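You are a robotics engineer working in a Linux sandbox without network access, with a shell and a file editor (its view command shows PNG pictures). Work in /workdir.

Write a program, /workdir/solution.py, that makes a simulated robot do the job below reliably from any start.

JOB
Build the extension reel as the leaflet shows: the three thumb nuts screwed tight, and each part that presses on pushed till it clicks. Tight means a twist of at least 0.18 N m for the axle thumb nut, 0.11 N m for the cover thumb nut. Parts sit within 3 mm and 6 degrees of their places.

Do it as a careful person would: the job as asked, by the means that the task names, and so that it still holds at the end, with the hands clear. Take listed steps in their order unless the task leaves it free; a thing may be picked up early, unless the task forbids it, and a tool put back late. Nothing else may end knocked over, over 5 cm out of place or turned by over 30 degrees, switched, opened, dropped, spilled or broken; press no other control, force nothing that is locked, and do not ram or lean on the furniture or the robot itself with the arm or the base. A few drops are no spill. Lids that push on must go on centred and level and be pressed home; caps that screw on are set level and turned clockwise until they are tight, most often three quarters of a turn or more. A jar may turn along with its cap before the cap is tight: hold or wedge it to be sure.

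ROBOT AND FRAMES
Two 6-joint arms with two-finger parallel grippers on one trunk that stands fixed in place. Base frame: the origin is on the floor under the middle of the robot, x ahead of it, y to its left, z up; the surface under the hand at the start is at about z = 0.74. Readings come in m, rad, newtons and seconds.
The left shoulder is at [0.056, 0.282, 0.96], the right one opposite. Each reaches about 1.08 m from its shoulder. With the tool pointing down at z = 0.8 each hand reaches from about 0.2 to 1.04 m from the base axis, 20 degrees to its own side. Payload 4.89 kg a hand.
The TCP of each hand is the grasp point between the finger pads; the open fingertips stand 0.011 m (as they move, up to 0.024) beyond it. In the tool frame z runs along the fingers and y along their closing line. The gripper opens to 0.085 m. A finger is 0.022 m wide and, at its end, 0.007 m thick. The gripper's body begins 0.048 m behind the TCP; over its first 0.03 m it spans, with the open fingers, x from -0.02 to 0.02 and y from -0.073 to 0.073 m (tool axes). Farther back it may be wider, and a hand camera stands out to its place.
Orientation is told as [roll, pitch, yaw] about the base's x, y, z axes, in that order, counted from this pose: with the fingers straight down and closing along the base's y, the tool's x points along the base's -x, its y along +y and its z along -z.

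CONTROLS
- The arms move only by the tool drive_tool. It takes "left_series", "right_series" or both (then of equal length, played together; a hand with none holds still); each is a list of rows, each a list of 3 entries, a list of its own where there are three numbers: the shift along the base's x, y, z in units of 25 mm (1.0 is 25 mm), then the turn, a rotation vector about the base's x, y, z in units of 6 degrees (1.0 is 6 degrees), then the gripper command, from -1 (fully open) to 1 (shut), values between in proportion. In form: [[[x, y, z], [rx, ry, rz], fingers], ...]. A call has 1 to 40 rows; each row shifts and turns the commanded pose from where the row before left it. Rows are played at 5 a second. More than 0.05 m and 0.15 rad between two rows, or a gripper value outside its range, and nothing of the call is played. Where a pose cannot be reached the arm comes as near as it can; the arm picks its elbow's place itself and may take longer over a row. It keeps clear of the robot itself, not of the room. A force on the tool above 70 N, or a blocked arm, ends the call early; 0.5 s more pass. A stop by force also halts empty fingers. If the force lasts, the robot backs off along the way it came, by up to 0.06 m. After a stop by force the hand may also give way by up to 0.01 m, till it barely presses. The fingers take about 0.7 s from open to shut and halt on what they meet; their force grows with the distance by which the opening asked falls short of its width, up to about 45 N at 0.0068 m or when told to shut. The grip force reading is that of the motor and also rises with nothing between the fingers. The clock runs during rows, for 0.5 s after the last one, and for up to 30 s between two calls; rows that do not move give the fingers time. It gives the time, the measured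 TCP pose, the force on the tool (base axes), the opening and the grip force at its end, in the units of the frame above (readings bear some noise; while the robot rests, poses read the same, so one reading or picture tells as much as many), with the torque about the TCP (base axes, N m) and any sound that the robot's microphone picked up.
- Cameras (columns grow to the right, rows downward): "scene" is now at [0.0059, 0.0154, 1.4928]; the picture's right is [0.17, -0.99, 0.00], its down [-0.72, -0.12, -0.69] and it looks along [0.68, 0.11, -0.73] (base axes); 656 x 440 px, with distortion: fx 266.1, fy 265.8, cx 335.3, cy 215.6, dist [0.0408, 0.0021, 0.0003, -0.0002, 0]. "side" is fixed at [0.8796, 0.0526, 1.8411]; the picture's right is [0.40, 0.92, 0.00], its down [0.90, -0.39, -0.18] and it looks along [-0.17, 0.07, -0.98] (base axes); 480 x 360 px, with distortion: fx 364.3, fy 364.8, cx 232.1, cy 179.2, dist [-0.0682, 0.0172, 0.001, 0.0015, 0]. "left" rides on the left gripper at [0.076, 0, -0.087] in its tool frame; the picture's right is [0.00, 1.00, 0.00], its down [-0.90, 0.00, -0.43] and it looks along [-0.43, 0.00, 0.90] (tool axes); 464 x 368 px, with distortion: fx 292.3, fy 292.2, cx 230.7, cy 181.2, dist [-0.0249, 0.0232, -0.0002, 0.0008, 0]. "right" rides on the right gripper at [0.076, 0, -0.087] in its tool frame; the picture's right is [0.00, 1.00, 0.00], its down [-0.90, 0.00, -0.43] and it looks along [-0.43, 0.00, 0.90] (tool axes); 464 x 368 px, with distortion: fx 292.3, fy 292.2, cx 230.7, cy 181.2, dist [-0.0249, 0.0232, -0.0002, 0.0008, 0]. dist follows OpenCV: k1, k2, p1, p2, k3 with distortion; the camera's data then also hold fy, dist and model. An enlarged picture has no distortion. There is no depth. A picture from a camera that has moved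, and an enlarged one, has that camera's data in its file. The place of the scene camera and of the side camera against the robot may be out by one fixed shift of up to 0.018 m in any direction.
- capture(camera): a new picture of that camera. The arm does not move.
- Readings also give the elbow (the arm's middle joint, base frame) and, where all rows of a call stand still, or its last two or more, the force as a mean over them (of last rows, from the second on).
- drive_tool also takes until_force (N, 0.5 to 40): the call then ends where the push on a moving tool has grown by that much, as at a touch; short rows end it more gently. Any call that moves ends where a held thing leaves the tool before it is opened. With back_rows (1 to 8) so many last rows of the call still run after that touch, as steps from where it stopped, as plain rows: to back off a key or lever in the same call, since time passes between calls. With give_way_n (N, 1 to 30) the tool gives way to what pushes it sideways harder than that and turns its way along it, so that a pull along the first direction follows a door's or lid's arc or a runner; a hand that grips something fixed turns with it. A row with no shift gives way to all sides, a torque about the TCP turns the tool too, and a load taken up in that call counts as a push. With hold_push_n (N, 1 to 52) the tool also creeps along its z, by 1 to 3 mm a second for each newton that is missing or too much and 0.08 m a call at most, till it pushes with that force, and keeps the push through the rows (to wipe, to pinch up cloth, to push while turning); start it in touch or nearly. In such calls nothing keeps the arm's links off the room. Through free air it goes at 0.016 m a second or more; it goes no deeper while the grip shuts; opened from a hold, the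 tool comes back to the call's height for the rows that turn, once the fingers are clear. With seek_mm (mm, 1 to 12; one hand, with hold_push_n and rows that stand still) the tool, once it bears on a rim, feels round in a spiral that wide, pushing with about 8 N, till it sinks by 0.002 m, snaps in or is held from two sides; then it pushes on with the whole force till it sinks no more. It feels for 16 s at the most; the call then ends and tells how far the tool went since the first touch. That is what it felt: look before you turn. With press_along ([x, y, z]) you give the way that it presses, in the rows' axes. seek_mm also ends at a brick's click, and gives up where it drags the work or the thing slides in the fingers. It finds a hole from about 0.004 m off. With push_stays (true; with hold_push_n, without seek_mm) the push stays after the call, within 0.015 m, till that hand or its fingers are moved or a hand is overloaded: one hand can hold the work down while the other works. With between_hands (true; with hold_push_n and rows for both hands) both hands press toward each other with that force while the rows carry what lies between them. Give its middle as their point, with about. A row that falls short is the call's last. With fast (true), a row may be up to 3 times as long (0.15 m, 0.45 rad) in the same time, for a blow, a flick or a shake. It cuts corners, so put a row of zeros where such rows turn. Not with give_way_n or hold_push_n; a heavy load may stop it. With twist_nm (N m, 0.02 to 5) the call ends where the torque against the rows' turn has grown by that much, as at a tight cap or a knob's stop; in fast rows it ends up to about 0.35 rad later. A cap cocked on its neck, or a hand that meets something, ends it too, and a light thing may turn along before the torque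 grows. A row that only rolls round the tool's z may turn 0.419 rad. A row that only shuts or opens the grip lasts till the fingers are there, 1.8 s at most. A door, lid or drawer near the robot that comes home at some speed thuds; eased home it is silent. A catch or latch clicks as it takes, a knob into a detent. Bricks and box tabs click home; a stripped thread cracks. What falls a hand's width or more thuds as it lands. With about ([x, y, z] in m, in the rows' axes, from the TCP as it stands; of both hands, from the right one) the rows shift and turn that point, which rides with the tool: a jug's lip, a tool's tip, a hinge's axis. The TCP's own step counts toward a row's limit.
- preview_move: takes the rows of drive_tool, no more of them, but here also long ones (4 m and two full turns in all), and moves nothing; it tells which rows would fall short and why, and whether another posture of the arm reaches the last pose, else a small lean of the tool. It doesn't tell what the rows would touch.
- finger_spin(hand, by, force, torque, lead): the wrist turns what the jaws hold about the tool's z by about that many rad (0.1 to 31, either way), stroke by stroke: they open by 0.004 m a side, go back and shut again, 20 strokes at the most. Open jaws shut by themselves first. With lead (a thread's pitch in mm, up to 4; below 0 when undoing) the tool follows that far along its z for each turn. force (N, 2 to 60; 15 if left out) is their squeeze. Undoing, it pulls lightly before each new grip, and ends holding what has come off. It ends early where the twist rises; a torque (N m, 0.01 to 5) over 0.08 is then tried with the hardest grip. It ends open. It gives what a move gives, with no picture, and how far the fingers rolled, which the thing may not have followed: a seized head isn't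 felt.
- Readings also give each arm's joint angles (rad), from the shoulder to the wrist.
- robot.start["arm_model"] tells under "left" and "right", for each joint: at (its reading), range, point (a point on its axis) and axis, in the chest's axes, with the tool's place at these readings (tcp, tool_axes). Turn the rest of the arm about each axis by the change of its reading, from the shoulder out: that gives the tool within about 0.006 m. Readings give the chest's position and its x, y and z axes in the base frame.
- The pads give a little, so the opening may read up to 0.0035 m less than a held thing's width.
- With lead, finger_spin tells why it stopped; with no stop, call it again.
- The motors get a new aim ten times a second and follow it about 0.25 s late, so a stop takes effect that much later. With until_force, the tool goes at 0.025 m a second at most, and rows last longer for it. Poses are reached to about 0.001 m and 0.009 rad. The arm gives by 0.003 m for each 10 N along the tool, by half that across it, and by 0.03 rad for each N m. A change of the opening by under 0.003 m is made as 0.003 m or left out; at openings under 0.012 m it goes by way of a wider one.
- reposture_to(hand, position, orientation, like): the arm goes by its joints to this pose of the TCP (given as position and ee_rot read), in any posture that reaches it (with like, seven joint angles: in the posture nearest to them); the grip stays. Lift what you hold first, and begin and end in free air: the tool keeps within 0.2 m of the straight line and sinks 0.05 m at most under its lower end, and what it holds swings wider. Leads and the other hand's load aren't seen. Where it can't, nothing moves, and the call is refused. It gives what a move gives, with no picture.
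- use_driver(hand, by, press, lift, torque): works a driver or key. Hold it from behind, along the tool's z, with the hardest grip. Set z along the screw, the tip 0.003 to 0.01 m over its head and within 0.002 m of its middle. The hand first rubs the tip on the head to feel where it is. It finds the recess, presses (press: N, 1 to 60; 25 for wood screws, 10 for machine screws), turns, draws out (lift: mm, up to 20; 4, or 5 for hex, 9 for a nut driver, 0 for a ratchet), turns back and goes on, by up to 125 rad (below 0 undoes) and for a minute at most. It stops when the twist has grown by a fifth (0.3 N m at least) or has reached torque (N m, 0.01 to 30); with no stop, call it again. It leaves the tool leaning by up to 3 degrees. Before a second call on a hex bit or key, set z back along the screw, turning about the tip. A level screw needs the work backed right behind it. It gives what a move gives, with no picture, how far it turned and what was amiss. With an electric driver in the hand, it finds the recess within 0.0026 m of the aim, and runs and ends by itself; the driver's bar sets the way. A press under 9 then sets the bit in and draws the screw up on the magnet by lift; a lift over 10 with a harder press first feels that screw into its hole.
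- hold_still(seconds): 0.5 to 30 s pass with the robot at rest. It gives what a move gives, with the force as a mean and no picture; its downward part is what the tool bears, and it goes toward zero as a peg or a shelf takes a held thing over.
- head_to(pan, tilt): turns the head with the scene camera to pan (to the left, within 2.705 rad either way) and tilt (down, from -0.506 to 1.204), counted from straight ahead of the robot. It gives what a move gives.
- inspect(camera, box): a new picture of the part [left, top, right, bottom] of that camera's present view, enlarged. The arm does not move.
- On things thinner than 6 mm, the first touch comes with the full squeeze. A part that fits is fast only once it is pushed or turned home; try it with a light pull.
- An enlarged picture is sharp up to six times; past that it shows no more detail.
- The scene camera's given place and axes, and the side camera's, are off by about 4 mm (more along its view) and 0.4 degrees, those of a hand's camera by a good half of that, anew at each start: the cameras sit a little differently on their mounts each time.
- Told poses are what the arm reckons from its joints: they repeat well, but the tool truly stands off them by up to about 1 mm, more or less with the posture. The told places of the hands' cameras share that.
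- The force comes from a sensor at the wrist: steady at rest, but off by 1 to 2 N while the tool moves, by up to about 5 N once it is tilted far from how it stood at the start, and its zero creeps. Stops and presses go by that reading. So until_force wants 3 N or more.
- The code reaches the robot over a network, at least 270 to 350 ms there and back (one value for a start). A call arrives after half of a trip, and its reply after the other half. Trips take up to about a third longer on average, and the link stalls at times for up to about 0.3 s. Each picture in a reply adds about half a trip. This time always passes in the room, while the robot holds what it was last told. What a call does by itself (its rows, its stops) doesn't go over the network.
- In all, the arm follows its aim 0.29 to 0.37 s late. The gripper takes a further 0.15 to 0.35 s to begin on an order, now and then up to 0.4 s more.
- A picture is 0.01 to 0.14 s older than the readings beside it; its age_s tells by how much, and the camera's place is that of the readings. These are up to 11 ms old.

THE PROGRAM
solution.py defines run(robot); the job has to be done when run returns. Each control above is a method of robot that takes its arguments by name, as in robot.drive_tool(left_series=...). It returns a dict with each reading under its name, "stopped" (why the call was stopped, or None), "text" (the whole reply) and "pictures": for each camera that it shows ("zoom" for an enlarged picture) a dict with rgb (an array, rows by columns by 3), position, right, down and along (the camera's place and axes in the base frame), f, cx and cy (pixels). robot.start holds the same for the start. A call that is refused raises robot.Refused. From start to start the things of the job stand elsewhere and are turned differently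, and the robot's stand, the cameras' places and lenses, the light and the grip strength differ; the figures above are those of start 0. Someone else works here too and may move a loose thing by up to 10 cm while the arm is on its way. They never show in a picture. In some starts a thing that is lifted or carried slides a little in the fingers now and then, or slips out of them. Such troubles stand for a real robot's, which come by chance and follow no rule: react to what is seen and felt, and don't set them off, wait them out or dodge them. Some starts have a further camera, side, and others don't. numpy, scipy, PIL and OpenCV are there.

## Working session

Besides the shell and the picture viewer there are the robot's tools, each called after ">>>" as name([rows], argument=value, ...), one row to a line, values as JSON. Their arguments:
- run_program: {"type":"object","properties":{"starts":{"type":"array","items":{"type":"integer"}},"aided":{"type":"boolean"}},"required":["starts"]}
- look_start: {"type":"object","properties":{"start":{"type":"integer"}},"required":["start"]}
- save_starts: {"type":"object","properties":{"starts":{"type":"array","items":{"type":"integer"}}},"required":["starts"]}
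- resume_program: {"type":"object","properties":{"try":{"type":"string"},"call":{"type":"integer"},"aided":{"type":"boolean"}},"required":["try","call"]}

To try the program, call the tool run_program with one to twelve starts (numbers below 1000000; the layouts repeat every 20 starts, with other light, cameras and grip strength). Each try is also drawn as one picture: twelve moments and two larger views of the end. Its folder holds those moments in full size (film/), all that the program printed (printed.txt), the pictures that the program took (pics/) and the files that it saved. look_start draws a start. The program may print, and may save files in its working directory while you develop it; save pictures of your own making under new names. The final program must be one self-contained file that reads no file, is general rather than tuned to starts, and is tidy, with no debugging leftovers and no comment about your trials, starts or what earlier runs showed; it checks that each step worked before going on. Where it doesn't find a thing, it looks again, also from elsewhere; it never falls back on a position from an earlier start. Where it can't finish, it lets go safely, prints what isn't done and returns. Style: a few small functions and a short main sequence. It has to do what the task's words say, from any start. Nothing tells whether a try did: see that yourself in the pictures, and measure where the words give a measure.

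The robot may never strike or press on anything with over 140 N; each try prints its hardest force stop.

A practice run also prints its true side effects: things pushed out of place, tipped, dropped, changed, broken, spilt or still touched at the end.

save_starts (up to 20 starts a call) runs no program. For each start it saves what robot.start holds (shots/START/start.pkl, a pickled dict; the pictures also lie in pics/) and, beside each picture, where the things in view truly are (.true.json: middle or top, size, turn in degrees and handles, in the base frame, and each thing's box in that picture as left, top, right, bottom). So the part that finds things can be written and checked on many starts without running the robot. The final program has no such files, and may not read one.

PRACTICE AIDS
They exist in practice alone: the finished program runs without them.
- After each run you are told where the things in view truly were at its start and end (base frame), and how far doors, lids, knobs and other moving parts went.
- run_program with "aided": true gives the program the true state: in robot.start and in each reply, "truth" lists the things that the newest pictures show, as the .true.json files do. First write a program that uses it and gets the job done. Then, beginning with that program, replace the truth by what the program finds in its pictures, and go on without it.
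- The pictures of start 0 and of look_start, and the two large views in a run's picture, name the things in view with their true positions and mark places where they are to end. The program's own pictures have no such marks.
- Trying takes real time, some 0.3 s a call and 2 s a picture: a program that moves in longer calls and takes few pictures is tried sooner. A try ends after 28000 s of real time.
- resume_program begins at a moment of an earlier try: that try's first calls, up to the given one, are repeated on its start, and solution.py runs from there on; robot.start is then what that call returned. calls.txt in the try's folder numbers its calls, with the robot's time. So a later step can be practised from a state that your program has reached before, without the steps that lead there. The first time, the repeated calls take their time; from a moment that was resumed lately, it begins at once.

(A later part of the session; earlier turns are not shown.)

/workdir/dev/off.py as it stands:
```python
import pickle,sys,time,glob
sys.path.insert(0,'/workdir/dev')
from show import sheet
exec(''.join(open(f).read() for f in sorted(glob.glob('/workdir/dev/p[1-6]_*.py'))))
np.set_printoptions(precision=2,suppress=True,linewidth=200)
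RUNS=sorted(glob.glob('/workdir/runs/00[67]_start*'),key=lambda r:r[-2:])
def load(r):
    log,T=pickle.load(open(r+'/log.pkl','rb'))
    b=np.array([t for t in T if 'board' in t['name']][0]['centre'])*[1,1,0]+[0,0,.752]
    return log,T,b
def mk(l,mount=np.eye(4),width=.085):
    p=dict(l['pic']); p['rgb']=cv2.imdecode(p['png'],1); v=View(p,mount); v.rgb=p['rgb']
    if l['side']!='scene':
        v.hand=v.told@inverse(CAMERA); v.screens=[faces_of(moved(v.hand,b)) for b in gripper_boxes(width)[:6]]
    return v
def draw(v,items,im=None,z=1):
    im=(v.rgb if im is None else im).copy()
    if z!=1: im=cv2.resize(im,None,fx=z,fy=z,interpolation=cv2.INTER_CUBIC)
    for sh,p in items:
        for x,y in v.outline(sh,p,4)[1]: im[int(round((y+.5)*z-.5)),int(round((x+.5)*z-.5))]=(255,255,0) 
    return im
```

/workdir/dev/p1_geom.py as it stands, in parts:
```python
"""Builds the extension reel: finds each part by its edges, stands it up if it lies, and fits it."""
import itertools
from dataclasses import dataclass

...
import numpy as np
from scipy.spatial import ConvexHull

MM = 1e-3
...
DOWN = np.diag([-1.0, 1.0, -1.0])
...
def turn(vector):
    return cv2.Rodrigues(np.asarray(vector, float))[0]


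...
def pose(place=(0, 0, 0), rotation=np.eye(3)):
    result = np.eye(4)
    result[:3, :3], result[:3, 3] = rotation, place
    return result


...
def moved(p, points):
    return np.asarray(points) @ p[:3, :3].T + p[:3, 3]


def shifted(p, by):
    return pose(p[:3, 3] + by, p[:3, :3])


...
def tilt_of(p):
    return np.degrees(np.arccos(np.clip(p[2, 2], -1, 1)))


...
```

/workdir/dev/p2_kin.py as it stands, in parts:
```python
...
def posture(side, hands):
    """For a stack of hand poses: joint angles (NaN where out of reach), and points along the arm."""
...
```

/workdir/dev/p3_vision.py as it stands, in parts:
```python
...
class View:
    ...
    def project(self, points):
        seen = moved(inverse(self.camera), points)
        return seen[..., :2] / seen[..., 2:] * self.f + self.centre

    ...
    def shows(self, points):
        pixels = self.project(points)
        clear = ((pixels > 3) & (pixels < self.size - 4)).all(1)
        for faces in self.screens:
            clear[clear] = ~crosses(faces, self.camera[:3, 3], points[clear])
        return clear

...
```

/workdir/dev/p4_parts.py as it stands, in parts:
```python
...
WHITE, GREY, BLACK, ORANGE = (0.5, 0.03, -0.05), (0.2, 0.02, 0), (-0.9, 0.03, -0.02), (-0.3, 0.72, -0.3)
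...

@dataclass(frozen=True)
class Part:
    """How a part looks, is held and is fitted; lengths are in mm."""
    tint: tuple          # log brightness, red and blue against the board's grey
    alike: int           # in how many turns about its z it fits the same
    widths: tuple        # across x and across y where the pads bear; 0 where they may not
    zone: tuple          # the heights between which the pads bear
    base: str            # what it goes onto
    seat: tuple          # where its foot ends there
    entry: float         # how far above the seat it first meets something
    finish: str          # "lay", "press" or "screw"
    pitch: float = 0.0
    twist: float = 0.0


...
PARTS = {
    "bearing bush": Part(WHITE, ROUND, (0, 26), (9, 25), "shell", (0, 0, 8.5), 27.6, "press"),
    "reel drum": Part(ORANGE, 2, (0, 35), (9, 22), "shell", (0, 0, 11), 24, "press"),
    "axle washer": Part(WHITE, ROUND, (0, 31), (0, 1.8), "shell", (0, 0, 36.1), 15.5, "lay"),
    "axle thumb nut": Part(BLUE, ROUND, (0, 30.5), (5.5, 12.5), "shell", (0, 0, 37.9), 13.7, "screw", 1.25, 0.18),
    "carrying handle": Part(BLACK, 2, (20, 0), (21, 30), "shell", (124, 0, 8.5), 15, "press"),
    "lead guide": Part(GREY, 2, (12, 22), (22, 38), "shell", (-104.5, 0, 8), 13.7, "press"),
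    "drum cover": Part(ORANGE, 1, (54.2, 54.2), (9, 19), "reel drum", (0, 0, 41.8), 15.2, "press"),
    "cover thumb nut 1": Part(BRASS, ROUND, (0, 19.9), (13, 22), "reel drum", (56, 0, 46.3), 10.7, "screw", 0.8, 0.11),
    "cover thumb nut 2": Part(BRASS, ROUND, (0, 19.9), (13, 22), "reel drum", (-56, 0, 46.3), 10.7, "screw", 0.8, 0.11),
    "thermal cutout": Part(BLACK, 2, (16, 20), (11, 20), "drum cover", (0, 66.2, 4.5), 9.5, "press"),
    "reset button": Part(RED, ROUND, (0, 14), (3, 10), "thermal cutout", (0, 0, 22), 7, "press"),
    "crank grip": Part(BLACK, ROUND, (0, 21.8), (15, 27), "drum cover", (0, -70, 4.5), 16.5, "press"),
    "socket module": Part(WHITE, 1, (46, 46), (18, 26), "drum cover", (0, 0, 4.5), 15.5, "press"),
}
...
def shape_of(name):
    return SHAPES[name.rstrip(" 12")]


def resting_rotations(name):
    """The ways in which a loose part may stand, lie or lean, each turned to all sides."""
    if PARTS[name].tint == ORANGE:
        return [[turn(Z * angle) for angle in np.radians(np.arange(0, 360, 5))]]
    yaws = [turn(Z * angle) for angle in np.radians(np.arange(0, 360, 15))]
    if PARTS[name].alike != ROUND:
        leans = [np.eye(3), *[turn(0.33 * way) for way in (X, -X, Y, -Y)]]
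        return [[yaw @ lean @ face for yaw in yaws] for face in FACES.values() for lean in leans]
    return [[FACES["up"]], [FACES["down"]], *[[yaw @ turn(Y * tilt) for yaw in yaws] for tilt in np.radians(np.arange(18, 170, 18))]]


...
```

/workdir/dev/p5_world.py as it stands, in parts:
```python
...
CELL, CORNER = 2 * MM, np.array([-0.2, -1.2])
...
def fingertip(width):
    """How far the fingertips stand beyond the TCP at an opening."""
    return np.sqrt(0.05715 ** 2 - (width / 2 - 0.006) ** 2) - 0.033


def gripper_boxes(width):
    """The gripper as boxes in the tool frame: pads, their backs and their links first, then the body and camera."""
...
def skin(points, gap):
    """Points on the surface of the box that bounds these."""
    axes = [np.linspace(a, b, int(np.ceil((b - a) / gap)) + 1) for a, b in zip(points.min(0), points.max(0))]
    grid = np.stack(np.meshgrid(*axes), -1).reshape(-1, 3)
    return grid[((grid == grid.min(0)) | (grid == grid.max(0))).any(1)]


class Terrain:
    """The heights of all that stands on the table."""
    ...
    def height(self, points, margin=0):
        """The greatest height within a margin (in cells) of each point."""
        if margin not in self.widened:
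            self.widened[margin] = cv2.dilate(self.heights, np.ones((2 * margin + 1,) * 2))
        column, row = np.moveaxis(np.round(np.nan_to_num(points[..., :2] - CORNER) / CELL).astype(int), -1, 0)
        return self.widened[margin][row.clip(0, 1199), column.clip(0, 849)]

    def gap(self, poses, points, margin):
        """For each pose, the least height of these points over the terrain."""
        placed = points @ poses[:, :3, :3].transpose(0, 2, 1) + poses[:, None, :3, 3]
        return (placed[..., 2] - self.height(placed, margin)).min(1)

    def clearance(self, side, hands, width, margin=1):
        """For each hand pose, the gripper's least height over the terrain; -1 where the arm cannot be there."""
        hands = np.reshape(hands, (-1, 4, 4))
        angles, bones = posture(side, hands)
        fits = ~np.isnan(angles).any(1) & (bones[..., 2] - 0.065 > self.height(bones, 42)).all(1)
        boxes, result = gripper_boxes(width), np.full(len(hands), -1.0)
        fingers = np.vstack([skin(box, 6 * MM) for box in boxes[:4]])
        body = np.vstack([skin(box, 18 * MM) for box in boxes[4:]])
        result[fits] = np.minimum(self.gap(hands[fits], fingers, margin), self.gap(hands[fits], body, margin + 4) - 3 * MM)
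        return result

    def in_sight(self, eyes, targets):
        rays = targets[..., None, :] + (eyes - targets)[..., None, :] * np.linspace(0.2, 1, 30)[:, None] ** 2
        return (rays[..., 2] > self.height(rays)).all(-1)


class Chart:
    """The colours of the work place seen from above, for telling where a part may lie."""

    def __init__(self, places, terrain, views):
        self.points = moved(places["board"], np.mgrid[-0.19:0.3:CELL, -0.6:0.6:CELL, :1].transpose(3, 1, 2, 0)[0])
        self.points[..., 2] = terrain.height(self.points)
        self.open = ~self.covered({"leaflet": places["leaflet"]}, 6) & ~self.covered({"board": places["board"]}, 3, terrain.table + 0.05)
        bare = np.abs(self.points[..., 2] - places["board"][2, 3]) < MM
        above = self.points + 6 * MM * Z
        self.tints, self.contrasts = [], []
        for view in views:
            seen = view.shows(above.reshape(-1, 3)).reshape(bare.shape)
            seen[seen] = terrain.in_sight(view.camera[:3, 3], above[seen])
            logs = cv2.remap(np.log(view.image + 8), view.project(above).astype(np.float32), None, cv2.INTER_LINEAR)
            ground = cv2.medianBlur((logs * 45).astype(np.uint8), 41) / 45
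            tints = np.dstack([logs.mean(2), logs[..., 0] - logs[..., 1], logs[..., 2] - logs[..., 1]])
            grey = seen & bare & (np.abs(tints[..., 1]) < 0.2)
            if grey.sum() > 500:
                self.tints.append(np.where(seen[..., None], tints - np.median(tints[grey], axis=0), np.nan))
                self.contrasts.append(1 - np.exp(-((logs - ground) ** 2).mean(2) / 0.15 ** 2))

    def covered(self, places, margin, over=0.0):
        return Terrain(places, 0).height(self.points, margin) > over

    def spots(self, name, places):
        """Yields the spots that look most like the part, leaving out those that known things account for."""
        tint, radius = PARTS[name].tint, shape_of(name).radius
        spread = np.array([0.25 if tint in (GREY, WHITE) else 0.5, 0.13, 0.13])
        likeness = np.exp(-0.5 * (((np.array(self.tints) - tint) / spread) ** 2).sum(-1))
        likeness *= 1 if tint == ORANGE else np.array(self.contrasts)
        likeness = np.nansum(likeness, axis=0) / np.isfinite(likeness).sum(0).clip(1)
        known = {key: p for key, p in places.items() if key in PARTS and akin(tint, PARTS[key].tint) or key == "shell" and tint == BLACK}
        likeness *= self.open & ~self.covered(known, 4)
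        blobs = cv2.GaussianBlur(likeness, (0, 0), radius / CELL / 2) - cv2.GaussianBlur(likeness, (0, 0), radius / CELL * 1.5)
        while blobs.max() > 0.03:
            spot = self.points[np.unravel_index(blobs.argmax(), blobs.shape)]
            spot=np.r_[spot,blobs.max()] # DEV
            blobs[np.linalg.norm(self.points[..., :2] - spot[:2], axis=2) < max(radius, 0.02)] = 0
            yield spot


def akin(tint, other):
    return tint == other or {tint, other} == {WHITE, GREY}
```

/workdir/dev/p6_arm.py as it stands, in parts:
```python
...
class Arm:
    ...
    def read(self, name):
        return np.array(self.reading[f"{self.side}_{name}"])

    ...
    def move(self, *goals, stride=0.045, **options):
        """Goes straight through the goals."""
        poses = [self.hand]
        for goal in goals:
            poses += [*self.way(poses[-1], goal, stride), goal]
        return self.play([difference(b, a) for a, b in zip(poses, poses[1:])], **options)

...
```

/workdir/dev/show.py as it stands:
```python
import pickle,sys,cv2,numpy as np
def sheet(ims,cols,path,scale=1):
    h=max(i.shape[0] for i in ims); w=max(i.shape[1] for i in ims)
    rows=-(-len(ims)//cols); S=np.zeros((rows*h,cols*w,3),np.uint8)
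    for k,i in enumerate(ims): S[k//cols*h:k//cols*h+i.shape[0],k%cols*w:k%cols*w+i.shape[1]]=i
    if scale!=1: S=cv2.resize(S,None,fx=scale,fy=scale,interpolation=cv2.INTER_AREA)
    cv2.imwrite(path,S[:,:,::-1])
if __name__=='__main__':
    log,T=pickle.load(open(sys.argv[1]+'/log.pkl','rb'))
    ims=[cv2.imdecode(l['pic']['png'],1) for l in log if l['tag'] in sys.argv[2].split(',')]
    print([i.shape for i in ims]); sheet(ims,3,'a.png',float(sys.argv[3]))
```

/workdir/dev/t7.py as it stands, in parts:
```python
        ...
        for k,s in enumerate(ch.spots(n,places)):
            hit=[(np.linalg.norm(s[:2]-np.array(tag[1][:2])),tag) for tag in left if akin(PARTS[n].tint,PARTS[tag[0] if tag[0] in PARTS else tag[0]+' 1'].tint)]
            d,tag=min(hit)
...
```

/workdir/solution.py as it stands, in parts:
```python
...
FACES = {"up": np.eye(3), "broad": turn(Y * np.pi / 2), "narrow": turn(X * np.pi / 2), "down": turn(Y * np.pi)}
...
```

```bash
cd /workdir; python3 - <<'E'
s=open('dev/p5_world.py').read()
s=s[:s.index('class Chart')]+'''class Chart:
    """The colours of the work place seen from above, for telling where a part may lie."""

    def __init__(self, places, terrain, views):
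        self.points = moved(places["board"], np.mgrid[-0.19:0.3:CELL, -0.6:0.6:CELL, :1].transpose(3, 1, 2, 0)[0])
        self.points[..., 2] = terrain.height(self.points)
        self.board = np.abs(self.points[..., 2] - places["board"][2, 3]) < MM
        above, layers = self.points + 6 * MM * Z, []
        for view in views:
            seen = view.shows(above.reshape(-1, 3)).reshape(self.board.shape)
            seen[seen] = terrain.in_sight(view.camera[:3, 3], above[seen])
            logs = cv2.remap(np.log(view.image + 8), view.project(above).astype(np.float32), None, cv2.INTER_LINEAR)
            tints = np.dstack([logs.mean(2), logs[..., 0] - logs[..., 1], logs[..., 2] - logs[..., 1]])
            grey = seen & self.board & (np.abs(tints[..., 1]) < 0.2)
            if grey.sum() > 500:
                layers.append(np.where(seen[..., None], tints - np.median(tints[grey], axis=0), np.nan))
        self.tints = np.array(layers)

    def under(self, places, names, over=0.0):
        return Terrain({name: places[name] for name in names if name in places}, 0).height(self.points, 4) > over

    def contrast(self, places):
        """How much each point of the bare board differs in brightness from the board around it."""
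        bare = self.board & ~self.under(places, PARTS)
        light = np.nan_to_num(self.tints[..., 0]) * bare
        ground = [cv2.medianBlur((128 + 100 * layer).clip(0, 255).astype(np.uint8), 41) / 100 - 1.28 for layer in light]
        return np.where(self.board, 1 - np.exp(-((light - ground) / 0.15) ** 2), 1)

    def spots(self, name, places):
        """Yields the spots that look most like the part, leaving out those that known things account for."""
        tint, radius = PARTS[name].tint, shape_of(name).radius
        spread = np.array([0.25 if tint in PALE else 0.5, 0.13, 0.13])
        likeness = np.exp(-0.5 * (((self.tints - tint) / spread) ** 2).sum(-1)) * (self.contrast(places) if tint in PALE else 1)
        likeness = np.nansum(likeness, axis=0) / np.isfinite(likeness).sum(0).clip(1)
        likeness *= ~self.under(places, ["leaflet", *kin_of(name), *["shell"] * (tint == BLACK)])
        likeness *= ~self.under(places, ["board"], places["board"][2, 3] + 0.04)
        blobs = cv2.GaussianBlur(likeness, (0, 0), radius / CELL / 2) - cv2.GaussianBlur(likeness, (0, 0), radius / CELL * 1.5)
        while blobs.max() > 0.03:
            spot = self.points[np.unravel_index(blobs.argmax(), blobs.shape)]
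            spot=np.r_[spot,blobs.max()] # DEV
            blobs[np.linalg.norm(self.points[..., :2] - spot[:2], axis=2) < max(radius, 0.02)] = 0
            yield spot
'''
open('dev/p5_world.py','w').write(s)
s=open('dev/p4_parts.py').read()
s=s.replace("\n\n\n@dataclass","\nPALE = WHITE, GREY\n\n\n@dataclass").replace('''def resting_rotations''','''def kin_of(name):
    """The parts that colour alone does not tell from this one."""
    return [other for other, part in PARTS.items() if part.tint == PARTS[name].tint or {part.tint, PARTS[name].tint} == {*PALE}]


def resting_rotations''',1)
open('dev/p4_parts.py','w').write(s)
s=open('dev/t7.py').read()
s=s.replace("akin(PARTS[n].tint,PARTS[tag[0] if tag[0] in PARTS else tag[0]+' 1'].tint)","(tag[0] if tag[0] in PARTS else tag[0]+' 1') in kin_of(n)")
open('dev/t7.py','w').write(s)
E
python3 dev/t7.py
```

```text
20 9/34 7/33 14/26 7/51 bus>was1/34 1/25 4/39 2/35 4/19 10/25 3/21 0/22 MISS( guide [129.  -4.] 37) MISS( guide [ 129. -148.] 37) 4/35 1.8s
22 16/42 12/29 25/28 9/44 bus>was2/31 5/26 2/36 2/32 2/53 2/23 3/18 1/34 3/41 1.7s
23 16/41 12/34 4/17 7/49 bus>was1/28 4/22 cut>gri3/40 3/39 2/41 6/26 3/20 2/35 MISS( guide [ 126. -147.] 31) MISS( guide [ -42. -138.] 27) 3/26 1.6s
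24 21/40 MISS(l drum [-192.  238.] 37) 8/30 16/22 4/45 bus>was1/31 5/26 1/41 2/40 1/44 9/27 9/25 1/13 2/40 1.7s
26 14/43 18/36 29/28 12/44 bus>was2/36 2/26 cut>gri2/42 3/37 1/40 9/28 2/21 1/26 6/37 1.6s
28 17/43 15/36 22/20 7/50 bus>was1/32 bus>gui3/27 4/26 1/34 3/38 0/23 3/37 2/17 1/37 1.6s
30 17/44 19/37 23/25 1/51 bus>was1/36 5/29 3/43 6/41 4/27 3/38 4/22 1/30 4/38 1.6s
35 14/40 7/35 19/21 6/48 bus>was1/36 4/25 cut>gri3/38 3/36 2/48 7/30 6/29 3/22 6/35 1.7s
37 17/44 18/34 3/19 10/40 bus>was1/35 8/28 4/44 2/42 1/49 4/34 7/30 2/34 MISS( guide [ 126. -144.] 30) 3/29 1.7s
39 10/44 12/34 13/27 8/48 5/30 2/41 1/33 3/43 2/35 8/26 3/20 0/31 5/41 1.8s
```

```bash
cd /workdir; python3 - <<'E'
s=open('dev/p5_world.py').read()
a=s.index('        bare = self.board & ~self.under(places, PARTS)'); b=s.index('    def spots')
s=s[:a]+'''        bare = self.board & ~self.under(places, PARTS) & (np.abs(self.tints[..., 2]) < 0.15)
        light = np.nan_to_num(self.tints[..., 0])
        sums, counts = (gaussian_filter(layers, (0, 10, 10)) for layers in (light * bare, 1.0 * bare))
        return np.where(self.board, 1 - np.exp(-((light - sums / (counts + 1e-6)) / 0.15) ** 2), 1)

'''+s[b:]
s=s.replace("cv2.GaussianBlur(likeness, (0, 0), radius / CELL / 2) - cv2.GaussianBlur(likeness, (0, 0), radius / CELL * 1.5)","gaussian_filter(likeness, radius / CELL / 2) - gaussian_filter(likeness, radius / CELL * 1.5)")
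a=s.index('    def gap(self'); b=s.index('    def in_sight')
s=s[:a]+'''    def gap(self, poses, points, margin):
        """For each pose, the least height of these points over the terrain."""
        gaps = [np.zeros(0)]
        for first in range(0, len(poses), 500):
            some = poses[first:first + 500]
            placed = points @ some[:, :3, :3].transpose(0, 2, 1) + some[:, None, :3, 3]
            gaps.append((placed[..., 2] - self.height(placed, margin)).min(1))
        return np.concatenate(gaps)

    def clearance(self, side, hands, width, margin=1):
        """For each hand pose, the gripper's least height over the terrain; -1 where the arm cannot be there."""
        hands = np.reshape(hands, (-1, 4, 4))
        angles, bones = posture(side, hands)
        fits = ~np.isnan(angles).any(1) & (bones[..., 2] - 0.065 > self.height(bones, 42)).all(1)
        boxes, result = gripper_boxes(width), np.full(len(hands), -1.0)
        fingers = np.vstack([skin(box, 6 * MM) for box in boxes[:4]])
        body = np.vstack([skin(box, 18 * MM) for box in boxes[4:]])
        result[fits] = np.minimum(self.gap(hands[fits], fingers, margin), self.gap(hands[fits], body, margin + 4) - 3 * MM)
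        return result

'''+s[b:]
open('dev/p5_world.py','w').write(s)
s=open('dev/p1_geom.py').read()
s=s.replace("from scipy.spatial","from scipy.ndimage import gaussian_filter\nfrom scipy.spatial").replace("import itertools\n","import functools\nimport itertools\n")
open('dev/p1_geom.py','w').write(s)
E
python3 dev/t7.py | cut -c1-200; sed -i '/# DEV/d' dev/p5_world.py
cat > dev/p7_plan.py <<'E'


# ---------------------------------------------------------------- choosing a grip

SLACK = 8 * MM


@dataclass
class Move:
    """A part's way from where it is to a target, in one grip of one arm."""
    cost: float
    arm: Arm
    width: float
    grip: np.ndarray      # the hand in the part's frame
    start: np.ndarray     # the part's pose before
    target: np.ndarray    # and after


@functools.cache
def grips_on(name, aside=0.0):
    """For each way of closing on a part: the width, hand poses in the part's frame, and how poor a hold each gives."""
    part, ways = PARTS[name], []
    low, high = np.array(part.zone) * MM
    leans = [0] if part.tint == ORANGE else np.radians(np.arange(-168.75, 181, 11.25))
    tips = np.mgrid[-14:15:2, :1, part.zone[0] - 3:part.zone[1] + 9:1.5].reshape(3, -1).T * MM
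    for quarter in range(max(1, 4 // part.alike)):
        breadth, width = np.roll(part.widths, quarter) * MM
        half = np.clip(breadth / 2 - 2 * MM, 0, 9 * MM)
        face = np.mgrid[-half:half:5j, :1, low:high:8j].reshape(3, -1).T
        hands, costs = [], []
        for lean in leans if width else ():
            axes = turn(Y * lean) @ DOWN
            across, _, ahead = np.moveaxis((face - tips[:, None]) @ axes, -1, 0)
            cover = ((np.abs(across) < 10 * MM) & (ahead < -MM) & (ahead > -0.036)).mean(1)
            off_middle = np.abs(across.mean(1))
            good = (cover > 0.4) & (off_middle < 10 * MM) & (tips[:, 2] - 11 * MM * abs(np.sin(lean)) > low - 4 * MM)
            hands += [pose(tip + aside * X - axes[:, 2] * fingertip(width), axes) for tip in tips[good]]
            costs += list((3 * (1 - cover) + 80 * off_middle - 10 * ahead.mean(1))[good])
        if hands:
            ways.append((width, pose(rotation=turn(Z * quarter * np.pi / 2)) @ np.array(hands), np.array(costs)))
    return ways


def turned_alike(name, p):
    """The poses of a part that do not differ from p; of a round part that leans, one has its y level."""
    count = PARTS[name].alike
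    first = np.arctan2(p[2, 1], p[2, 0]) if count == ROUND and tilt_of(p) % 172 > 8 else 0
    return np.array([p @ pose(rotation=turn(Z * (first + 2 * np.pi * k / count))) for k in range(count)])


def hand_costs(arm, terrain, hands, width, give=0.0, steepness=1.0):
    """How awkward each of these hand poses is; infinite where the fingers would need more than give of room."""
    shape, hands = hands.shape[:-2], hands.reshape(-1, 4, 4)
    tilt = np.arccos((-hands[:, 2, 2]).clip(-1, 1))
    pads = np.vstack(gripper_boxes(width)[:2] + gripper_boxes(width + SLACK)[:2])
    gaps = np.full(len(hands), -1.0)
    some = (tilt < 1.25) & (np.abs(hands[:, 2, 1]) < 0.6)
    gaps[some] = terrain.gap(hands[some], pads, 1)
    some = gaps > 1.5 * MM - give
    gaps[some] = np.minimum(gaps[some], terrain.clearance(arm.side, hands[some], width + SLACK))
    some = gaps > 1.5 * MM - give
    raised = hands[some] + pose(0.05 * Z) - pose()
    angles, room = posture(arm.side, raised)[0], gaps[some] / MM
    costs = np.full(len(hands), np.inf)
    costs[some] = (steepness * (tilt[some] / 0.8) ** 2 + 6 * hands[some, 2, 1] ** 2
                   + 0.15 * (4 - room).clip(0) + 0.3 * (1.5 - room).clip(0)
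                   + 0.05 * angles[:, 5] ** 2 + 3 * (0.6 - angles[:, 2]).clip(0) + 2 * (np.abs(angles[:, 4] - 1.57) - 0.9).clip(0))
    return np.nan_to_num(costs, nan=np.inf, posinf=np.inf).reshape(shape)


def target_costs(arm, terrain, name, targets, grips, width, seating):
    """What it costs to bring the part to each target in each grip."""
    part, hands = PARTS[name], targets @ grips[:, None]
    if not seating:
        return hand_costs(arm, terrain, hands, width, 5 * MM * (shape_of(name).middle[2] < 8 * MM), 0.7)
    costs = hand_costs(arm, terrain, hands, width, (part.entry - 3) * MM, 8)
    costs[grips[:, 2, 2] > -0.8] = np.inf
    if part.finish == "screw":
        costs[(grips[:, 2, 2] > -0.999) | (np.abs(grips[:, 0, 3]) > 0.1 * MM)] = np.inf
    return costs


def best_move(arms, terrain, name, p, targets, seating):
    """The least awkward way to take the part from pose p to one of the targets, or None."""
    starts, moves = turned_alike(name, p), []
    for arm, (width, grips, costs) in itertools.product(arms, grips_on(name)):
        picking = hand_costs(arm, terrain, starts @ grips[:, None], width) + costs[:, None]
        usable = np.isfinite(picking).any(1)
        grips, picking = grips[usable], picking[usable]
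        if usable.any():
            placing = target_costs(arm, terrain, name, targets, grips, width, seating)
            totals = picking.min(1) + placing.min(1)
            k = totals.argmin()
            moves.append(Move(totals[k], arm, width, grips[k], starts[picking[k].argmin()], targets[placing[k].argmin()]))
    return min((move for move in moves if np.isfinite(move.cost)), key=lambda move: move.cost, default=None)
E
cat > dev/t8.py <<'E'
exec(open('/workdir/dev/off.py').read()); exec(open('/workdir/dev/p7_plan.py').read())
W=pickle.load(open('dev/places.pkl','rb')); R={**pickle.load(open('dev/fits0.pkl','rb')),**pickle.load(open('dev/fits1.pkl','rb'))}
class A:
    def __init__(s,side): s.side=side
arms=[A('left'),A('right')]
for r in RUNS[int(sys.argv[1])::2]:
    pl=dict(W[r]); pl['shell']=shifted(pl['shell'],-.6*MM*Z); table=.7394
    pl['board']=shifted(pl['board'],-.6*MM*Z)
    for (rr,tag),p in R.items():
        if rr==r: pl[tag[0] if tag[0] in PARTS else tag[0]+(' 2' if tag[0]+' 1' in pl else ' 1')]=p
    out=[]; t0=time.time()
    for n,part in PARTS.items():
        ter=Terrain({k:v for k,v in pl.items() if k!=n},table); seat=pl[part.base]@pose(np.array(part.seat)*MM)
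        p=pl[n]
        if n=='axle washer' and p[2,2]<0: p=p@pose([0,0,.0018],turn(X*np.pi))
        m=best_move(arms,ter,n,p,turned_alike(n,seat),True) if tilt_of(p)<40 else None; kind='seat'
        if m is None:
            kind='up'; s=pl['board'][:3,3]+[.04,.22*np.sign(p[1,3]-pl['board'][1,3]),0]
            m=best_move(arms,ter,n,p,np.array([pose(s,turn(Z*a)) for a in np.arange(24)*np.pi/12]),False)
        if m is None: out.append('NONE %s'%n)
        else:
            tip=moved(m.grip,[0,0,fingertip(m.width)])*1e3; h=m.start@m.grip
            out.append('%s:%s%s c%.1f lean%.0f pick%.0f v%.0f u%.0f'%(n.split()[-1][:4],m.arm.side[0],kind,m.cost,180-tilt_of(m.grip),180-tilt_of(h),np.hypot(*tip[:2]),tip[2]))
        pl[n]=seat
    print(r[-2:],' | '.join(out),'%.0fs'%(time.time()-t0))
E
export OMP_NUM_THREADS=1 OPENBLAS_NUM_THREADS=1; (python3 dev/t8.py 0 > o0.txt & python3 dev/t8.py 1 > o1.txt; wait); cat o0.txt o1.txt
```

```text
20 9/34 7/33 14/26 7/51 bus>was1/34 1/25 4/39 2/35 4/19 10/25 3/21 0/22 4/36 1.9s
22 16/42 12/29 25/28 7/41 bus>was2/33 5/28 2/36 2/32 2/53 2/23 3/18 1/34 3/42 1.8s
23 16/41 12/34 4/17 7/48 bus>was1/30 4/23 cut>gri3/40 3/39 2/41 6/26 3/20 2/35 3/32 1.8s
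24 21/40 MISS(l drum [-192.  238.] 37) 8/30 16/22 6/44 bus>was1/32 5/27 1/41 2/40 1/44 9/27 9/25 1/13 2/40 1.9s
26 14/43 18/36 29/28 12/44 bus>was2/37 3/26 cut>gri2/42 3/37 1/40 9/28 2/21 1/26 6/39 1.9s
28 17/43 15/36 22/20 7/49 bus>was1/33 bus>gui3/28 4/26 1/34 3/38 0/23 3/37 2/17 1/37 1.7s
30 17/44 19/37 23/25 1/47 bus>was1/37 5/29 3/43 6/41 4/27 3/38 4/22 1/30 4/39 1.9s
35 14/40 7/35 19/21 6/46 bus>was1/36 4/25 cut>gri3/38 3/36 2/48 7/30 6/29 3/22 6/36 1.9s
37 17/44 15/34 3/19 10/40 bus>was1/36 8/29 4/44 2/42 1/49 4/34 7/30 2/34 3/35 2.0s
39 10/44 12/34 13/27 6/46 5/30 2/41 1/33 3/43 2/36 8/26 3/20 0/31 5/41 2.2s
20 bush:lseat c0.2 lean0 pick0 v0 u8 | drum:lseat c0.2 lean0 pick0 v0 u8 | wash:lseat c0.6 lean0 pick4 v0 u-2 | nut:lup c0.9 lean0 pick41 v0 u4 | NONE carrying handle | NONE lead guide | cove:rseat c0.1 lean0 pick0 v0 u8 | 1:rseat c0.1 lean0 pick0 v0 u12 | 2:rseat c0.2 lean0 pick0 v0 u12 | NONE thermal cutout | butt:rseat c1.1 lean0 pick2 v0 u3 | NONE crank grip | modu:lseat c0.7 lean0 pick1 v0 u18 2s
23 bush:lseat c0.6 lean0 pick0 v6 u8 | drum:rseat c0.1 lean0 pick0 v0 u8 | wash:lseat c0.5 lean0 pick1 v0 u-2 | nut:rseat c0.1 lean0 pick1 v0 u4 | NONE carrying handle | guid:lup c3.8 lean68 pick22 v2 u32 | cove:rseat c0.1 lean0 pick0 v0 u8 | 1:rseat c0.1 lean0 pick0 v0 u12 | 2:rseat c0.1 lean0 pick0 v0 u12 | NONE thermal cutout | butt:rseat c1.2 lean0 pick3 v0 u5 | grip:rup c2.4 lean68 pick18 v4 u22 | modu:rseat c0.6 lean0 pick1 v0 u18 3s
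26 bush:lseat c0.8 lean0 pick0 v0 u12 | drum:lseat c0.1 lean0 pick0 v0 u8 | wash:lseat c0.5 lean0 pick3 v0 u-2 | nut:lseat c1.1 lean0 pick1 v0 u5 | hand:lseat c3.9 lean22 pick23 v8 u22 | guid:lup c3.9 lean56 pick21 v0 u28 | cove:rseat c0.1 lean0 pick0 v0 u8 | 1:rup c0.1 lean0 pick0 v0 u12 | 2:rup c0.6 lean11 pick11 v0 u11 | NONE thermal cutout | butt:rseat c1.7 lean0 pick1 v0 u2 | NONE crank grip | modu:lseat c0.9 lean0 pick16 v0 u18 3s
30 bush:lseat c0.8 lean0 pick0 v0 u12 | drum:lseat c0.1 lean0 pick0 v0 u8 | wash:lseat c0.5 lean0 pick4 v0 u-2 | nut:lup c1.4 lean45 pick6 v8 u12 | NONE carrying handle | NONE lead guide | cove:rseat c0.1 lean0 pick0 v0 u8 | 1:lseat c0.3 lean0 pick0 v0 u12 | NONE cover thumb nut 2 | NONE thermal cutout | butt:lseat c1.2 lean0 pick3 v0 u5 | NONE crank grip | modu:lseat c0.7 lean0 pick0 v0 u18 2s
37 bush:lseat c0.8 lean0 pick1 v0 u12 | drum:lseat c0.2 lean0 pick0 v0 u8 | wash:lseat c0.5 lean0 pick4 v0 u-2 | nut:lseat c0.1 lean0 pick0 v0 u4 | NONE carrying handle | NONE lead guide | cove:rseat c0.1 lean0 pick0 v0 u8 | 1:rseat c0.1 lean0 pick0 v0 u12 | NONE cover thumb nut 2 | NONE thermal cutout | butt:rseat c1.3 lean0 pick0 v0 u3 | grip:rup c2.7 lean68 pick18 v4 u22 | modu:lseat c1.0 lean0 pick14 v0 u18 1s
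22 bush:lseat c0.8 lean0 pick0 v0 u12 | drum:lseat c0.2 lean0 pick0 v0 u8 | wash:lseat c0.6 lean0 pick5 v0 u-2 | nut:lseat c0.1 lean0 pick0 v0 u4 | hand:rseat c0.3 lean0 pick2 v0 u20 | NONE lead guide | cove:rseat c0.1 lean0 pick0 v0 u8 | 1:rseat c0.1 lean0 pick1 v0 u12 | 2:rseat c0.1 lean0 pick0 v0 u12 | NONE thermal cutout | butt:rseat c1.2 lean0 pick3 v0 u5 | NONE crank grip | modu:lseat c0.7 lean0 pick0 v0 u18 3s
24 bush:lseat c0.7 lean0 pick0 v6 u8 | drum:lseat c0.2 lean0 pick0 v0 u8 | wash:lseat c0.6 lean0 pick4 v0 u-2 | nut:lseat c1.4 lean0 pick0 v0 u7 | NONE carrying handle | NONE lead guide | cove:rseat c0.3 lean0 pick0 v0 u8 | 1:rseat c0.1 lean0 pick0 v0 u12 | 2:rup c0.2 lean11 pick11 v2 u11 | NONE thermal cutout | butt:rseat c1.2 lean0 pick3 v0 u5 | NONE crank grip | modu:lseat c0.7 lean0 pick0 v0 u18 2s
28 bush:lseat c0.7 lean0 pick0 v6 u8 | drum:lseat c0.1 lean0 pick0 v0 u8 | wash:lseat c0.6 lean0 pick4 v0 u-2 | nut:lup c1.3 lean11 pick41 v0 u4 | NONE carrying handle | NONE lead guide | cove:rseat c0.1 lean0 pick0 v0 u8 | 1:rseat c0.1 lean0 pick0 v0 u12 | NONE cover thumb nut 2 | NONE thermal cutout | butt:rseat c1.1 lean0 pick1 v0 u3 | grip:rup c2.5 lean68 pick17 v4 u22 | modu:lseat c0.7 lean0 pick0 v0 u18 2s
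35 bush:lseat c0.6 lean0 pick0 v6 u8 | drum:lseat c0.1 lean0 pick0 v0 u8 | wash:lseat c0.5 lean0 pick3 v0 u-2 | nut:lseat c0.2 lean0 pick1 v0 u4 | NONE carrying handle | NONE lead guide | cove:rseat c0.1 lean0 pick0 v0 u8 | 1:rseat c0.5 lean0 pick0 v0 u12 | 2:rseat c1.7 lean0 pick0 v0 u14 | NONE thermal cutout | NONE reset button | NONE crank grip | modu:lseat c0.7 lean0 pick0 v0 u18 2s
39 bush:lseat c0.6 lean0 pick0 v6 u8 | drum:lseat c0.1 lean0 pick0 v0 u8 | wash:lseat c0.5 lean0 pick4 v0 u-2 | nut:lseat c0.1 lean0 pick0 v0 u4 | NONE carrying handle | NONE lead guide | cove:rseat c0.1 lean0 pick0 v0 u8 | 1:rseat c0.1 lean0 pick0 v0 u12 | 2:rseat c0.1 lean0 pick0 v0 u12 | NONE thermal cutout | butt:rseat c1.0 lean0 pick2 v2 u2 | NONE crank grip | modu:rseat c0.6 lean0 pick1 v0 u18 3s
```

```bash
cd /workdir; python3 - <<'E'
s=open('dev/p7_plan.py').read()
a=s.index('    tips = np.mgrid'); b=s.index('        if hands:')
s=s[:a]+'''    tips = np.mgrid[-14:15:2, :1, part.floor:part.zone[1] + 9:1.5].reshape(3, -1).T * MM
    for quarter in range(max(1, 4 // part.alike)):
        breadth, width = np.roll(part.widths, quarter) * MM
        half = np.clip(breadth / 2 - 2 * MM, 0, 9 * MM)
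        face = np.mgrid[-half:half:7j, :1, low:high:16j].reshape(3, -1).T
        plenty = max(1, (high - low) * max(2 * half, 12 * MM) / (200 * MM ** 2))
        hands, costs = [], []
        for lean in leans if width else ():
            axes = turn(Y * lean) @ DOWN
            across, _, ahead = np.moveaxis((face - tips[:, None]) @ axes, -1, 0)
            borne = (np.abs(across) < 10 * MM) & (ahead < -MM) & (ahead > -0.036)
            hold = (borne.mean(1) * plenty).clip(0, 1)
            off_middle = np.abs((across * borne).sum(1) / borne.sum(1).clip(1)) + 0.5 * np.abs(tips[:, 0])
            good = (hold > 0.3) & (off_middle < 12 * MM) & (tips[:, 2] - 11 * MM * abs(np.sin(lean)) > (part.floor - 0.1) * MM)
            hands += [pose(tip + aside * X - axes[:, 2] * fingertip(width), axes) for tip in tips[good]]
            costs += list((3 * (1 - hold) + 80 * off_middle + 10 * (high - tips[:, 2]))[good])
'''+s[b:]
open('dev/p7_plan.py','w').write(s)
s=open('dev/p4_parts.py').read()
s=s.replace("    base: str            #","    floor: float         # the lowest that the fingertips may reach\n    base: str            #")
for a,b in (('(0, 26), (9, 25),','(0, 26), (6, 25), 4.5,'),('(0, 35), (9, 22),','(0, 35), (8, 22), 7,'),('(0, 1.8),','(0, 1.8), -1.5,'),('(5.5, 12.5),','(4.5, 12.5), 0,'),('(21, 30),','(20, 30), 15,'),
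  ('(12, 22), (22, 38),','(12, 22), (2, 38), 0,'),('(9, 19),','(9, 19), 7.5,'),('(13, 22),','(13, 22), 0,'),('(11, 20),','(2, 20), 0,'),('(3, 10),','(1, 10), -4.5,'),('(15, 27),','(19, 27), 0,'),('(18, 26),','(3, 26), 0,')):
    assert a in s,a; s=s.replace(a,b)
open('dev/p4_parts.py','w').write(s)
E
export OMP_NUM_THREADS=1 OPENBLAS_NUM_THREADS=1; (python3 dev/t8.py 0 > o0.txt & python3 dev/t8.py 1 > o1.txt; wait); cat o0.txt o1.txt | sed -E 's/[a-z0-9]+:[lr]seat c0\.[0-9] lean0 pick[0-9]+ v0 u-?[0-9]+ \|//g'
```

```text
20    nut:lup c1.2 lean11 pick30 v0 u5 | NONE carrying handle | guid:lup c4.9 lean68 pick43 v0 u16 |    NONE thermal cutout | butt:rseat c1.5 lean0 pick2 v0 u3 | grip:rup c3.4 lean68 pick23 v0 u16 | modu:lseat c1.4 lean0 pick1 v0 u18 4s
23 bush:lseat c0.8 lean11 pick11 v2 u8 |    NONE carrying handle | guid:lup c3.6 lean68 pick22 v2 u32 |    cuto:rup c4.9 lean45 pick45 v2 u10 | butt:rseat c1.6 lean0 pick3 v0 u5 | grip:rup c1.9 lean56 pick29 v2 u20 | modu:rseat c1.4 lean0 pick1 v0 u18 5s
26     hand:lseat c4.3 lean22 pick23 v4 u22 | guid:lup c3.5 lean68 pick14 v2 u27 |  1:rup c0.1 lean0 pick0 v0 u12 | 2:rup c0.6 lean22 pick23 v2 u12 | NONE thermal cutout | butt:rseat c2.3 lean0 pick1 v0 u2 | grip:rup c2.1 lean56 pick30 v0 u16 | modu:lseat c1.6 lean0 pick16 v0 u18 4s
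30    nut:lup c1.8 lean45 pick6 v8 u11 | NONE carrying handle | NONE lead guide |   NONE cover thumb nut 2 | NONE thermal cutout | butt:lseat c1.6 lean0 pick3 v0 u5 | NONE crank grip | modu:lseat c1.4 lean0 pick0 v0 u18 3s
37     NONE carrying handle | NONE lead guide |   NONE cover thumb nut 2 | cuto:rup c4.8 lean68 pick23 v0 u15 | butt:rseat c1.7 lean0 pick0 v0 u3 | grip:rup c2.1 lean45 pick40 v0 u16 | modu:lseat c1.7 lean0 pick14 v0 u18 2s
22 bush:lseat c1.0 lean0 pick0 v0 u11 |     NONE lead guide |    NONE thermal cutout | butt:rseat c1.6 lean0 pick3 v0 u5 | grip:rup c2.1 lean45 pick40 v0 u16 | modu:lseat c1.4 lean0 pick0 v0 u18 4s
24 bush:lseat c0.9 lean11 pick11 v2 u8 |   nut:lseat c1.4 lean0 pick0 v0 u6 | NONE carrying handle | NONE lead guide |   2:rup c0.3 lean11 pick11 v0 u11 | NONE thermal cutout | butt:rseat c1.6 lean0 pick3 v0 u5 | grip:rup c2.1 lean56 pick29 v0 u16 | modu:lseat c1.4 lean0 pick0 v0 u18 3s
28    nut:lup c1.7 lean11 pick41 v0 u5 | NONE carrying handle | NONE lead guide |   NONE cover thumb nut 2 | cuto:rup c4.2 lean56 pick34 v0 u12 | butt:rseat c1.5 lean0 pick1 v0 u3 | grip:rup c2.0 lean56 pick28 v2 u20 | modu:lseat c1.4 lean0 pick0 v0 u18 3s
35 bush:lseat c0.8 lean11 pick11 v2 u8 |    NONE carrying handle | guid:lup c5.7 lean68 pick49 v0 u18 |   2:rseat c1.9 lean0 pick0 v0 u15 | NONE thermal cutout | NONE reset button | NONE crank grip | modu:lseat c1.5 lean0 pick0 v0 u18 2s
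39 bush:lseat c0.9 lean11 pick11 v0 u8 |    NONE carrying handle | NONE lead guide |    NONE thermal cutout | butt:rseat c1.5 lean0 pick2 v0 u3 | grip:rup c5.1 lean34 pick53 v6 u18 | modu:rseat c1.4 lean0 pick1 v0 u18 4s
```

```bash
cd /workdir; python3 - <<'E'
s=open('dev/p7_plan.py').read()
s=s.replace("hold = (borne.mean(1) * plenty).clip(0, 1)","hold = (borne.mean(1) * plenty).clip(0, 1) ** (0.5 if half else 1)").replace("(hold > 0.3)","(hold > 0.35)")
open('dev/p7_plan.py','w').write(s)
s=open('dev/t8.py').read()
s=s.replace("        if m is None: out","""        if m is None:
            kind='LIE'; sh=shape_of(n); T=[]
            for a in np.radians(np.arange(120,241,30)):
                Rr=turn(Z*a)@FACES['broad']; T.append(pose(s-Rr@sh.middle*[1,1,0]-Z*(sh.points@Rr.T)[:,2].min(),Rr))
            m=best_move(arms,ter,n,p,np.array(T),False)
            if m: m2=best_move(arms,ter,n,m.target,np.array([pose(s,turn(Z*a)) for a in np.arange(24)*np.pi/12]),False); kind+='(%s)'%(m2 and round(m2.cost,1))
        if m is None: out""")
open('dev/t8.py','w').write(s)
E
export OMP_NUM_THREADS=1 OPENBLAS_NUM_THREADS=1; (python3 dev/t8.py 0 > o0.txt & python3 dev/t8.py 1 > o1.txt; wait); cat o0.txt o1.txt | sed -E 's/[a-z0-9]+:[lr]seat c[01]\.[0-9] lean[0-9]+ pick[0-9]+ v[0-9] u-?[0-9]+ \|?//g'
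```

```text
20    nut:lup c1.2 lean11 pick30 v0 u5 | NONE carrying handle | guid:lup c4.3 lean68 pick43 v0 u16 |    cuto:rLIE(3.6) c1.0 lean90 pick1 v4 u12 |  grip:rup c3.4 lean68 pick23 v0 u16 | 4s
23     NONE carrying handle | guid:lup c3.0 lean68 pick22 v2 u32 |    cuto:rup c3.6 lean56 pick34 v2 u13 |  grip:rup c1.9 lean56 pick29 v2 u20 | 5s
26     hand:lseat c4.3 lean22 pick23 v4 u22 | guid:lup c3.1 lean68 pick14 v2 u28 |  1:rup c0.1 lean0 pick0 v0 u12 | 2:rup c0.6 lean22 pick23 v2 u12 | cuto:rLIE(3.8) c1.0 lean90 pick1 v4 u12 | butt:rseat c2.3 lean0 pick1 v0 u2 | grip:rup c2.1 lean56 pick30 v0 u16 | 4s
30    nut:lup c1.8 lean45 pick6 v8 u11 | NONE carrying handle | guid:lLIE(3.6) c1.0 lean90 pick0 v2 u28 |   2:rLIE(2.6) c0.5 lean90 pick0 v2 u18 | cuto:rLIE(3.8) c1.6 lean101 pick10 v2 u12 |  grip:rLIE(2.3) c0.4 lean90 pick4 v2 u24 | 3s
37     NONE carrying handle | guid:lLIE(3.5) c0.9 lean90 pick0 v2 u28 |   NONE cover thumb nut 2 | cuto:rup c4.0 lean56 pick34 v2 u13 |  grip:rup c2.1 lean45 pick40 v0 u16 | 2s
22      guid:lup c4.8 lean68 pick22 v2 u33 |    cuto:rup c4.3 lean68 pick23 v2 u15 |  grip:rup c2.1 lean45 pick40 v0 u16 | 4s
24     NONE carrying handle | NONE lead guide |   2:rup c0.3 lean11 pick11 v0 u11 | cuto:rLIE(3.7) c1.1 lean90 pick0 v4 u12 |  grip:rup c2.1 lean56 pick29 v0 u16 | 3s
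28    nut:lup c1.7 lean11 pick41 v0 u5 | NONE carrying handle | guid:lup c4.8 lean56 pick33 v4 u12 |   2:rLIE(2.3) c0.5 lean90 pick0 v2 u18 | cuto:rup c3.4 lean56 pick34 v0 u13 |  grip:rup c2.0 lean56 pick28 v2 u20 | 3s
35     NONE carrying handle | guid:lup c5.1 lean68 pick49 v0 u18 |    cuto:rLIE(3.7) c1.1 lean90 pick1 v4 u12 | butt:rLIE(None) c0.6 lean90 pick0 v2 u8 | NONE crank grip | 2s
39     NONE carrying handle | guid:lLIE(3.5) c1.0 lean90 pick0 v2 u28 |    cuto:rLIE(3.6) c1.8 lean90 pick0 v0 u14 |  grip:rup c5.1 lean34 pick53 v6 u18 | 4s
```

```bash
cd /workdir; python3 - <<'E'
s=open('dev/p7_plan.py').read()
a=s.index('@functools.cache'); b=s.index('def turned_alike')
s=s[:a]+'''def grips_across(face, leans, floor, contact):
    """Hand poses whose pads close along y on a face (corners in mm), by where their tips are, and how poor a hold each is."""
    (left, low), (right, high) = np.array(face) * MM
    points = np.mgrid[left:right:9j, :1, low:high:16j].reshape(3, -1).T
    tips = np.mgrid[-14:15:2, :1, max(floor, face[0][1] - 14):face[1][1] + 11:1.5].reshape(3, -1).T * MM
    plenty = max(1, (high - low) * max(right - left, 12 * MM) / contact)
    hands, costs = [], []
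    for lean in leans:
        axes = turn(Y * lean) @ DOWN
        across, _, ahead = np.moveaxis((points - tips[:, None]) @ axes, -1, 0)
        borne = (np.abs(across) < 10 * MM) & (ahead < -MM) & (ahead > -0.036)
        hold = (borne.mean(1) * plenty).clip(0, 1) ** (0.5 if right > left else 1)
        off_middle = np.abs((across * borne).sum(1) / borne.sum(1).clip(1)) + 0.5 * np.abs(tips[:, 0])
        good = (hold > 0.35) & (off_middle < 12 * MM) & (tips[:, 2] - 11 * MM * abs(np.sin(lean)) > (floor - 0.1) * MM)
        hands += [pose(tip, axes) for tip in tips[good]]
        costs += list((3 * (1 - hold) + 80 * off_middle + 10 * (-ahead.min(1)))[good])
    return np.array(hands), np.array(costs)


@functools.cache
def grips_on(name):
    """For each way of closing on a part's sides: the width, hand poses in the part's frame, and their costs."""
    part, ways = PARTS[name], []
    for quarter in range(max(1, 4 // part.alike)):
        breadth, width = np.roll(part.widths, quarter)
        half = np.clip(breadth / 2 - 2, 0, 9)
        if width:
            hands, costs = grips_across(((-half, part.zone[0]), (half, part.zone[1])),
                                        [0] if part.tint == ORANGE else LEANS, part.floor, 200 * MM ** 2)
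            ways.append((width * MM, pose(rotation=turn(Z * quarter * np.pi / 2)) @ hands @ pose(-Z * fingertip(width * MM)), costs))
    return ways


@functools.cache
def end_grips_on(name):
    """The same for closing on a part's foot and top."""
    part, height = PARTS[name], 2 * shape_of(name).middle[2]
    foot, aside = (15 * MM, 24 * MM) if name == "carrying handle" else (0, 0)
    half = min(filter(None, part.widths)) / 2 - 2
    hands, costs = grips_across(((-half, -half), (half, half)), LEANS, -99, 200 * MM ** 2)
    across = pose([0, aside, (height + foot) / 2], turn(X * np.pi / 2))
    return [(height - foot, across @ hands @ pose(-Z * fingertip(height - foot)), costs + 1)]


'''+s[b:]
s=s.replace("SLACK = 8 * MM\n","SLACK = 8 * MM\nLEANS = np.radians(np.arange(-168.75, 181, 11.25))\n")
s=s.replace("def best_move(arms, terrain, name, p, targets, seating):","def best_move(arms, terrain, name, p, targets, seating, ways):").replace("itertools.product(arms, grips_on(name))","itertools.product(arms, ways)")
open('dev/p7_plan.py','w').write(s)
s=open('dev/t8.py').read()
s=s.replace("np.array(T),False)","np.array(T),False,grips_on(n)+end_grips_on(n))").replace("np.pi/12]),False)","np.pi/12]),False,grips_on(n))").replace("seat),True)","seat),True,grips_on(n))")
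s=s.replace("        if m is None: out","""        if m is None and 'handle' not in n or 'None' in kind:
            for w,G,c in grips_on(n)+end_grips_on(n):
                H=(turned_alike(n,p if m is None else m.target)@G[:,None]).reshape(-1,4,4); ok=(H[:,2,2]<-.32)&(abs(H[:,2,1])<.6); H=H[ok]; g=ter.gap(H,np.vstack(gripper_boxes(w)[:2]+gripper_boxes(w+SLACK)[:2]),1); H=H[g>.0015]
                cl=ter.clearance('right',H,w+SLACK); print(n,w,len(G),ok.sum(),len(H),(cl>-1).sum(),(cl>.0015).sum(),moved(p,shape_of(n).points)[:,2].min())
        if m is None: out""")
open('dev/t8.py','w').write(s)
E
export OMP_NUM_THREADS=1 OPENBLAS_NUM_THREADS=1; (python3 dev/t8.py 0 > o0.txt & python3 dev/t8.py 1 > o1.txt; wait); cat o0.txt o1.txt | sed -E 's/[a-z0-9]+:[lr]seat c[01]\.[0-9] lean[0-9]+ pick[0-9]+ v[0-9] u-?[0-9]+ \|?//g' | grep -v '^2[02368]\|^3[09]'
```

```text
37     NONE carrying handle | guid:lLIE(3.4) c0.8 lean90 pick0 v2 u28 |   2:rLIE(2.4) c1.7 lean90 pick0 v4 u12 | cuto:rup c4.0 lean56 pick34 v2 u13 |  grip:rup c2.0 lean45 pick40 v0 u17 | 2s
carrying handle 0.02 1832 0 0 0 0 0.7506428234804682
carrying handle 0.0199999999999975 6382 5194 301 232 151 0.7506428234804682
24     hand:rLIE(None) c2.2 lean90 pick0 v28 u25 | guid:lLIE(3.4) c3.6 lean90 pick23 v6 u20 |   2:rup c0.3 lean11 pick11 v0 u11 | cuto:rLIE(3.7) c1.2 lean101 pick11 v2 u12 |  grip:rup c2.0 lean56 pick29 v0 u17 | 3s
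reset button 0.014 1699 6610 136 116 105 0.7387882776570786
reset button 0.012400000000000001 4457 43437 8856 6223 5715 0.7387882776570786
crank grip 0.0218 2949 11240 862 66 0 0.7385856294091797
crank grip 0.0307 7116 69418 22318 0 0 0.7385856294091797
35     NONE carrying handle | guid:lup c4.9 lean68 pick49 v0 u18 |    cuto:rLIE(3.7) c1.2 lean90 pick1 v4 u12 | butt:rLIE(None) c0.6 lean90 pick0 v2 u8 | NONE crank grip | 3s
```

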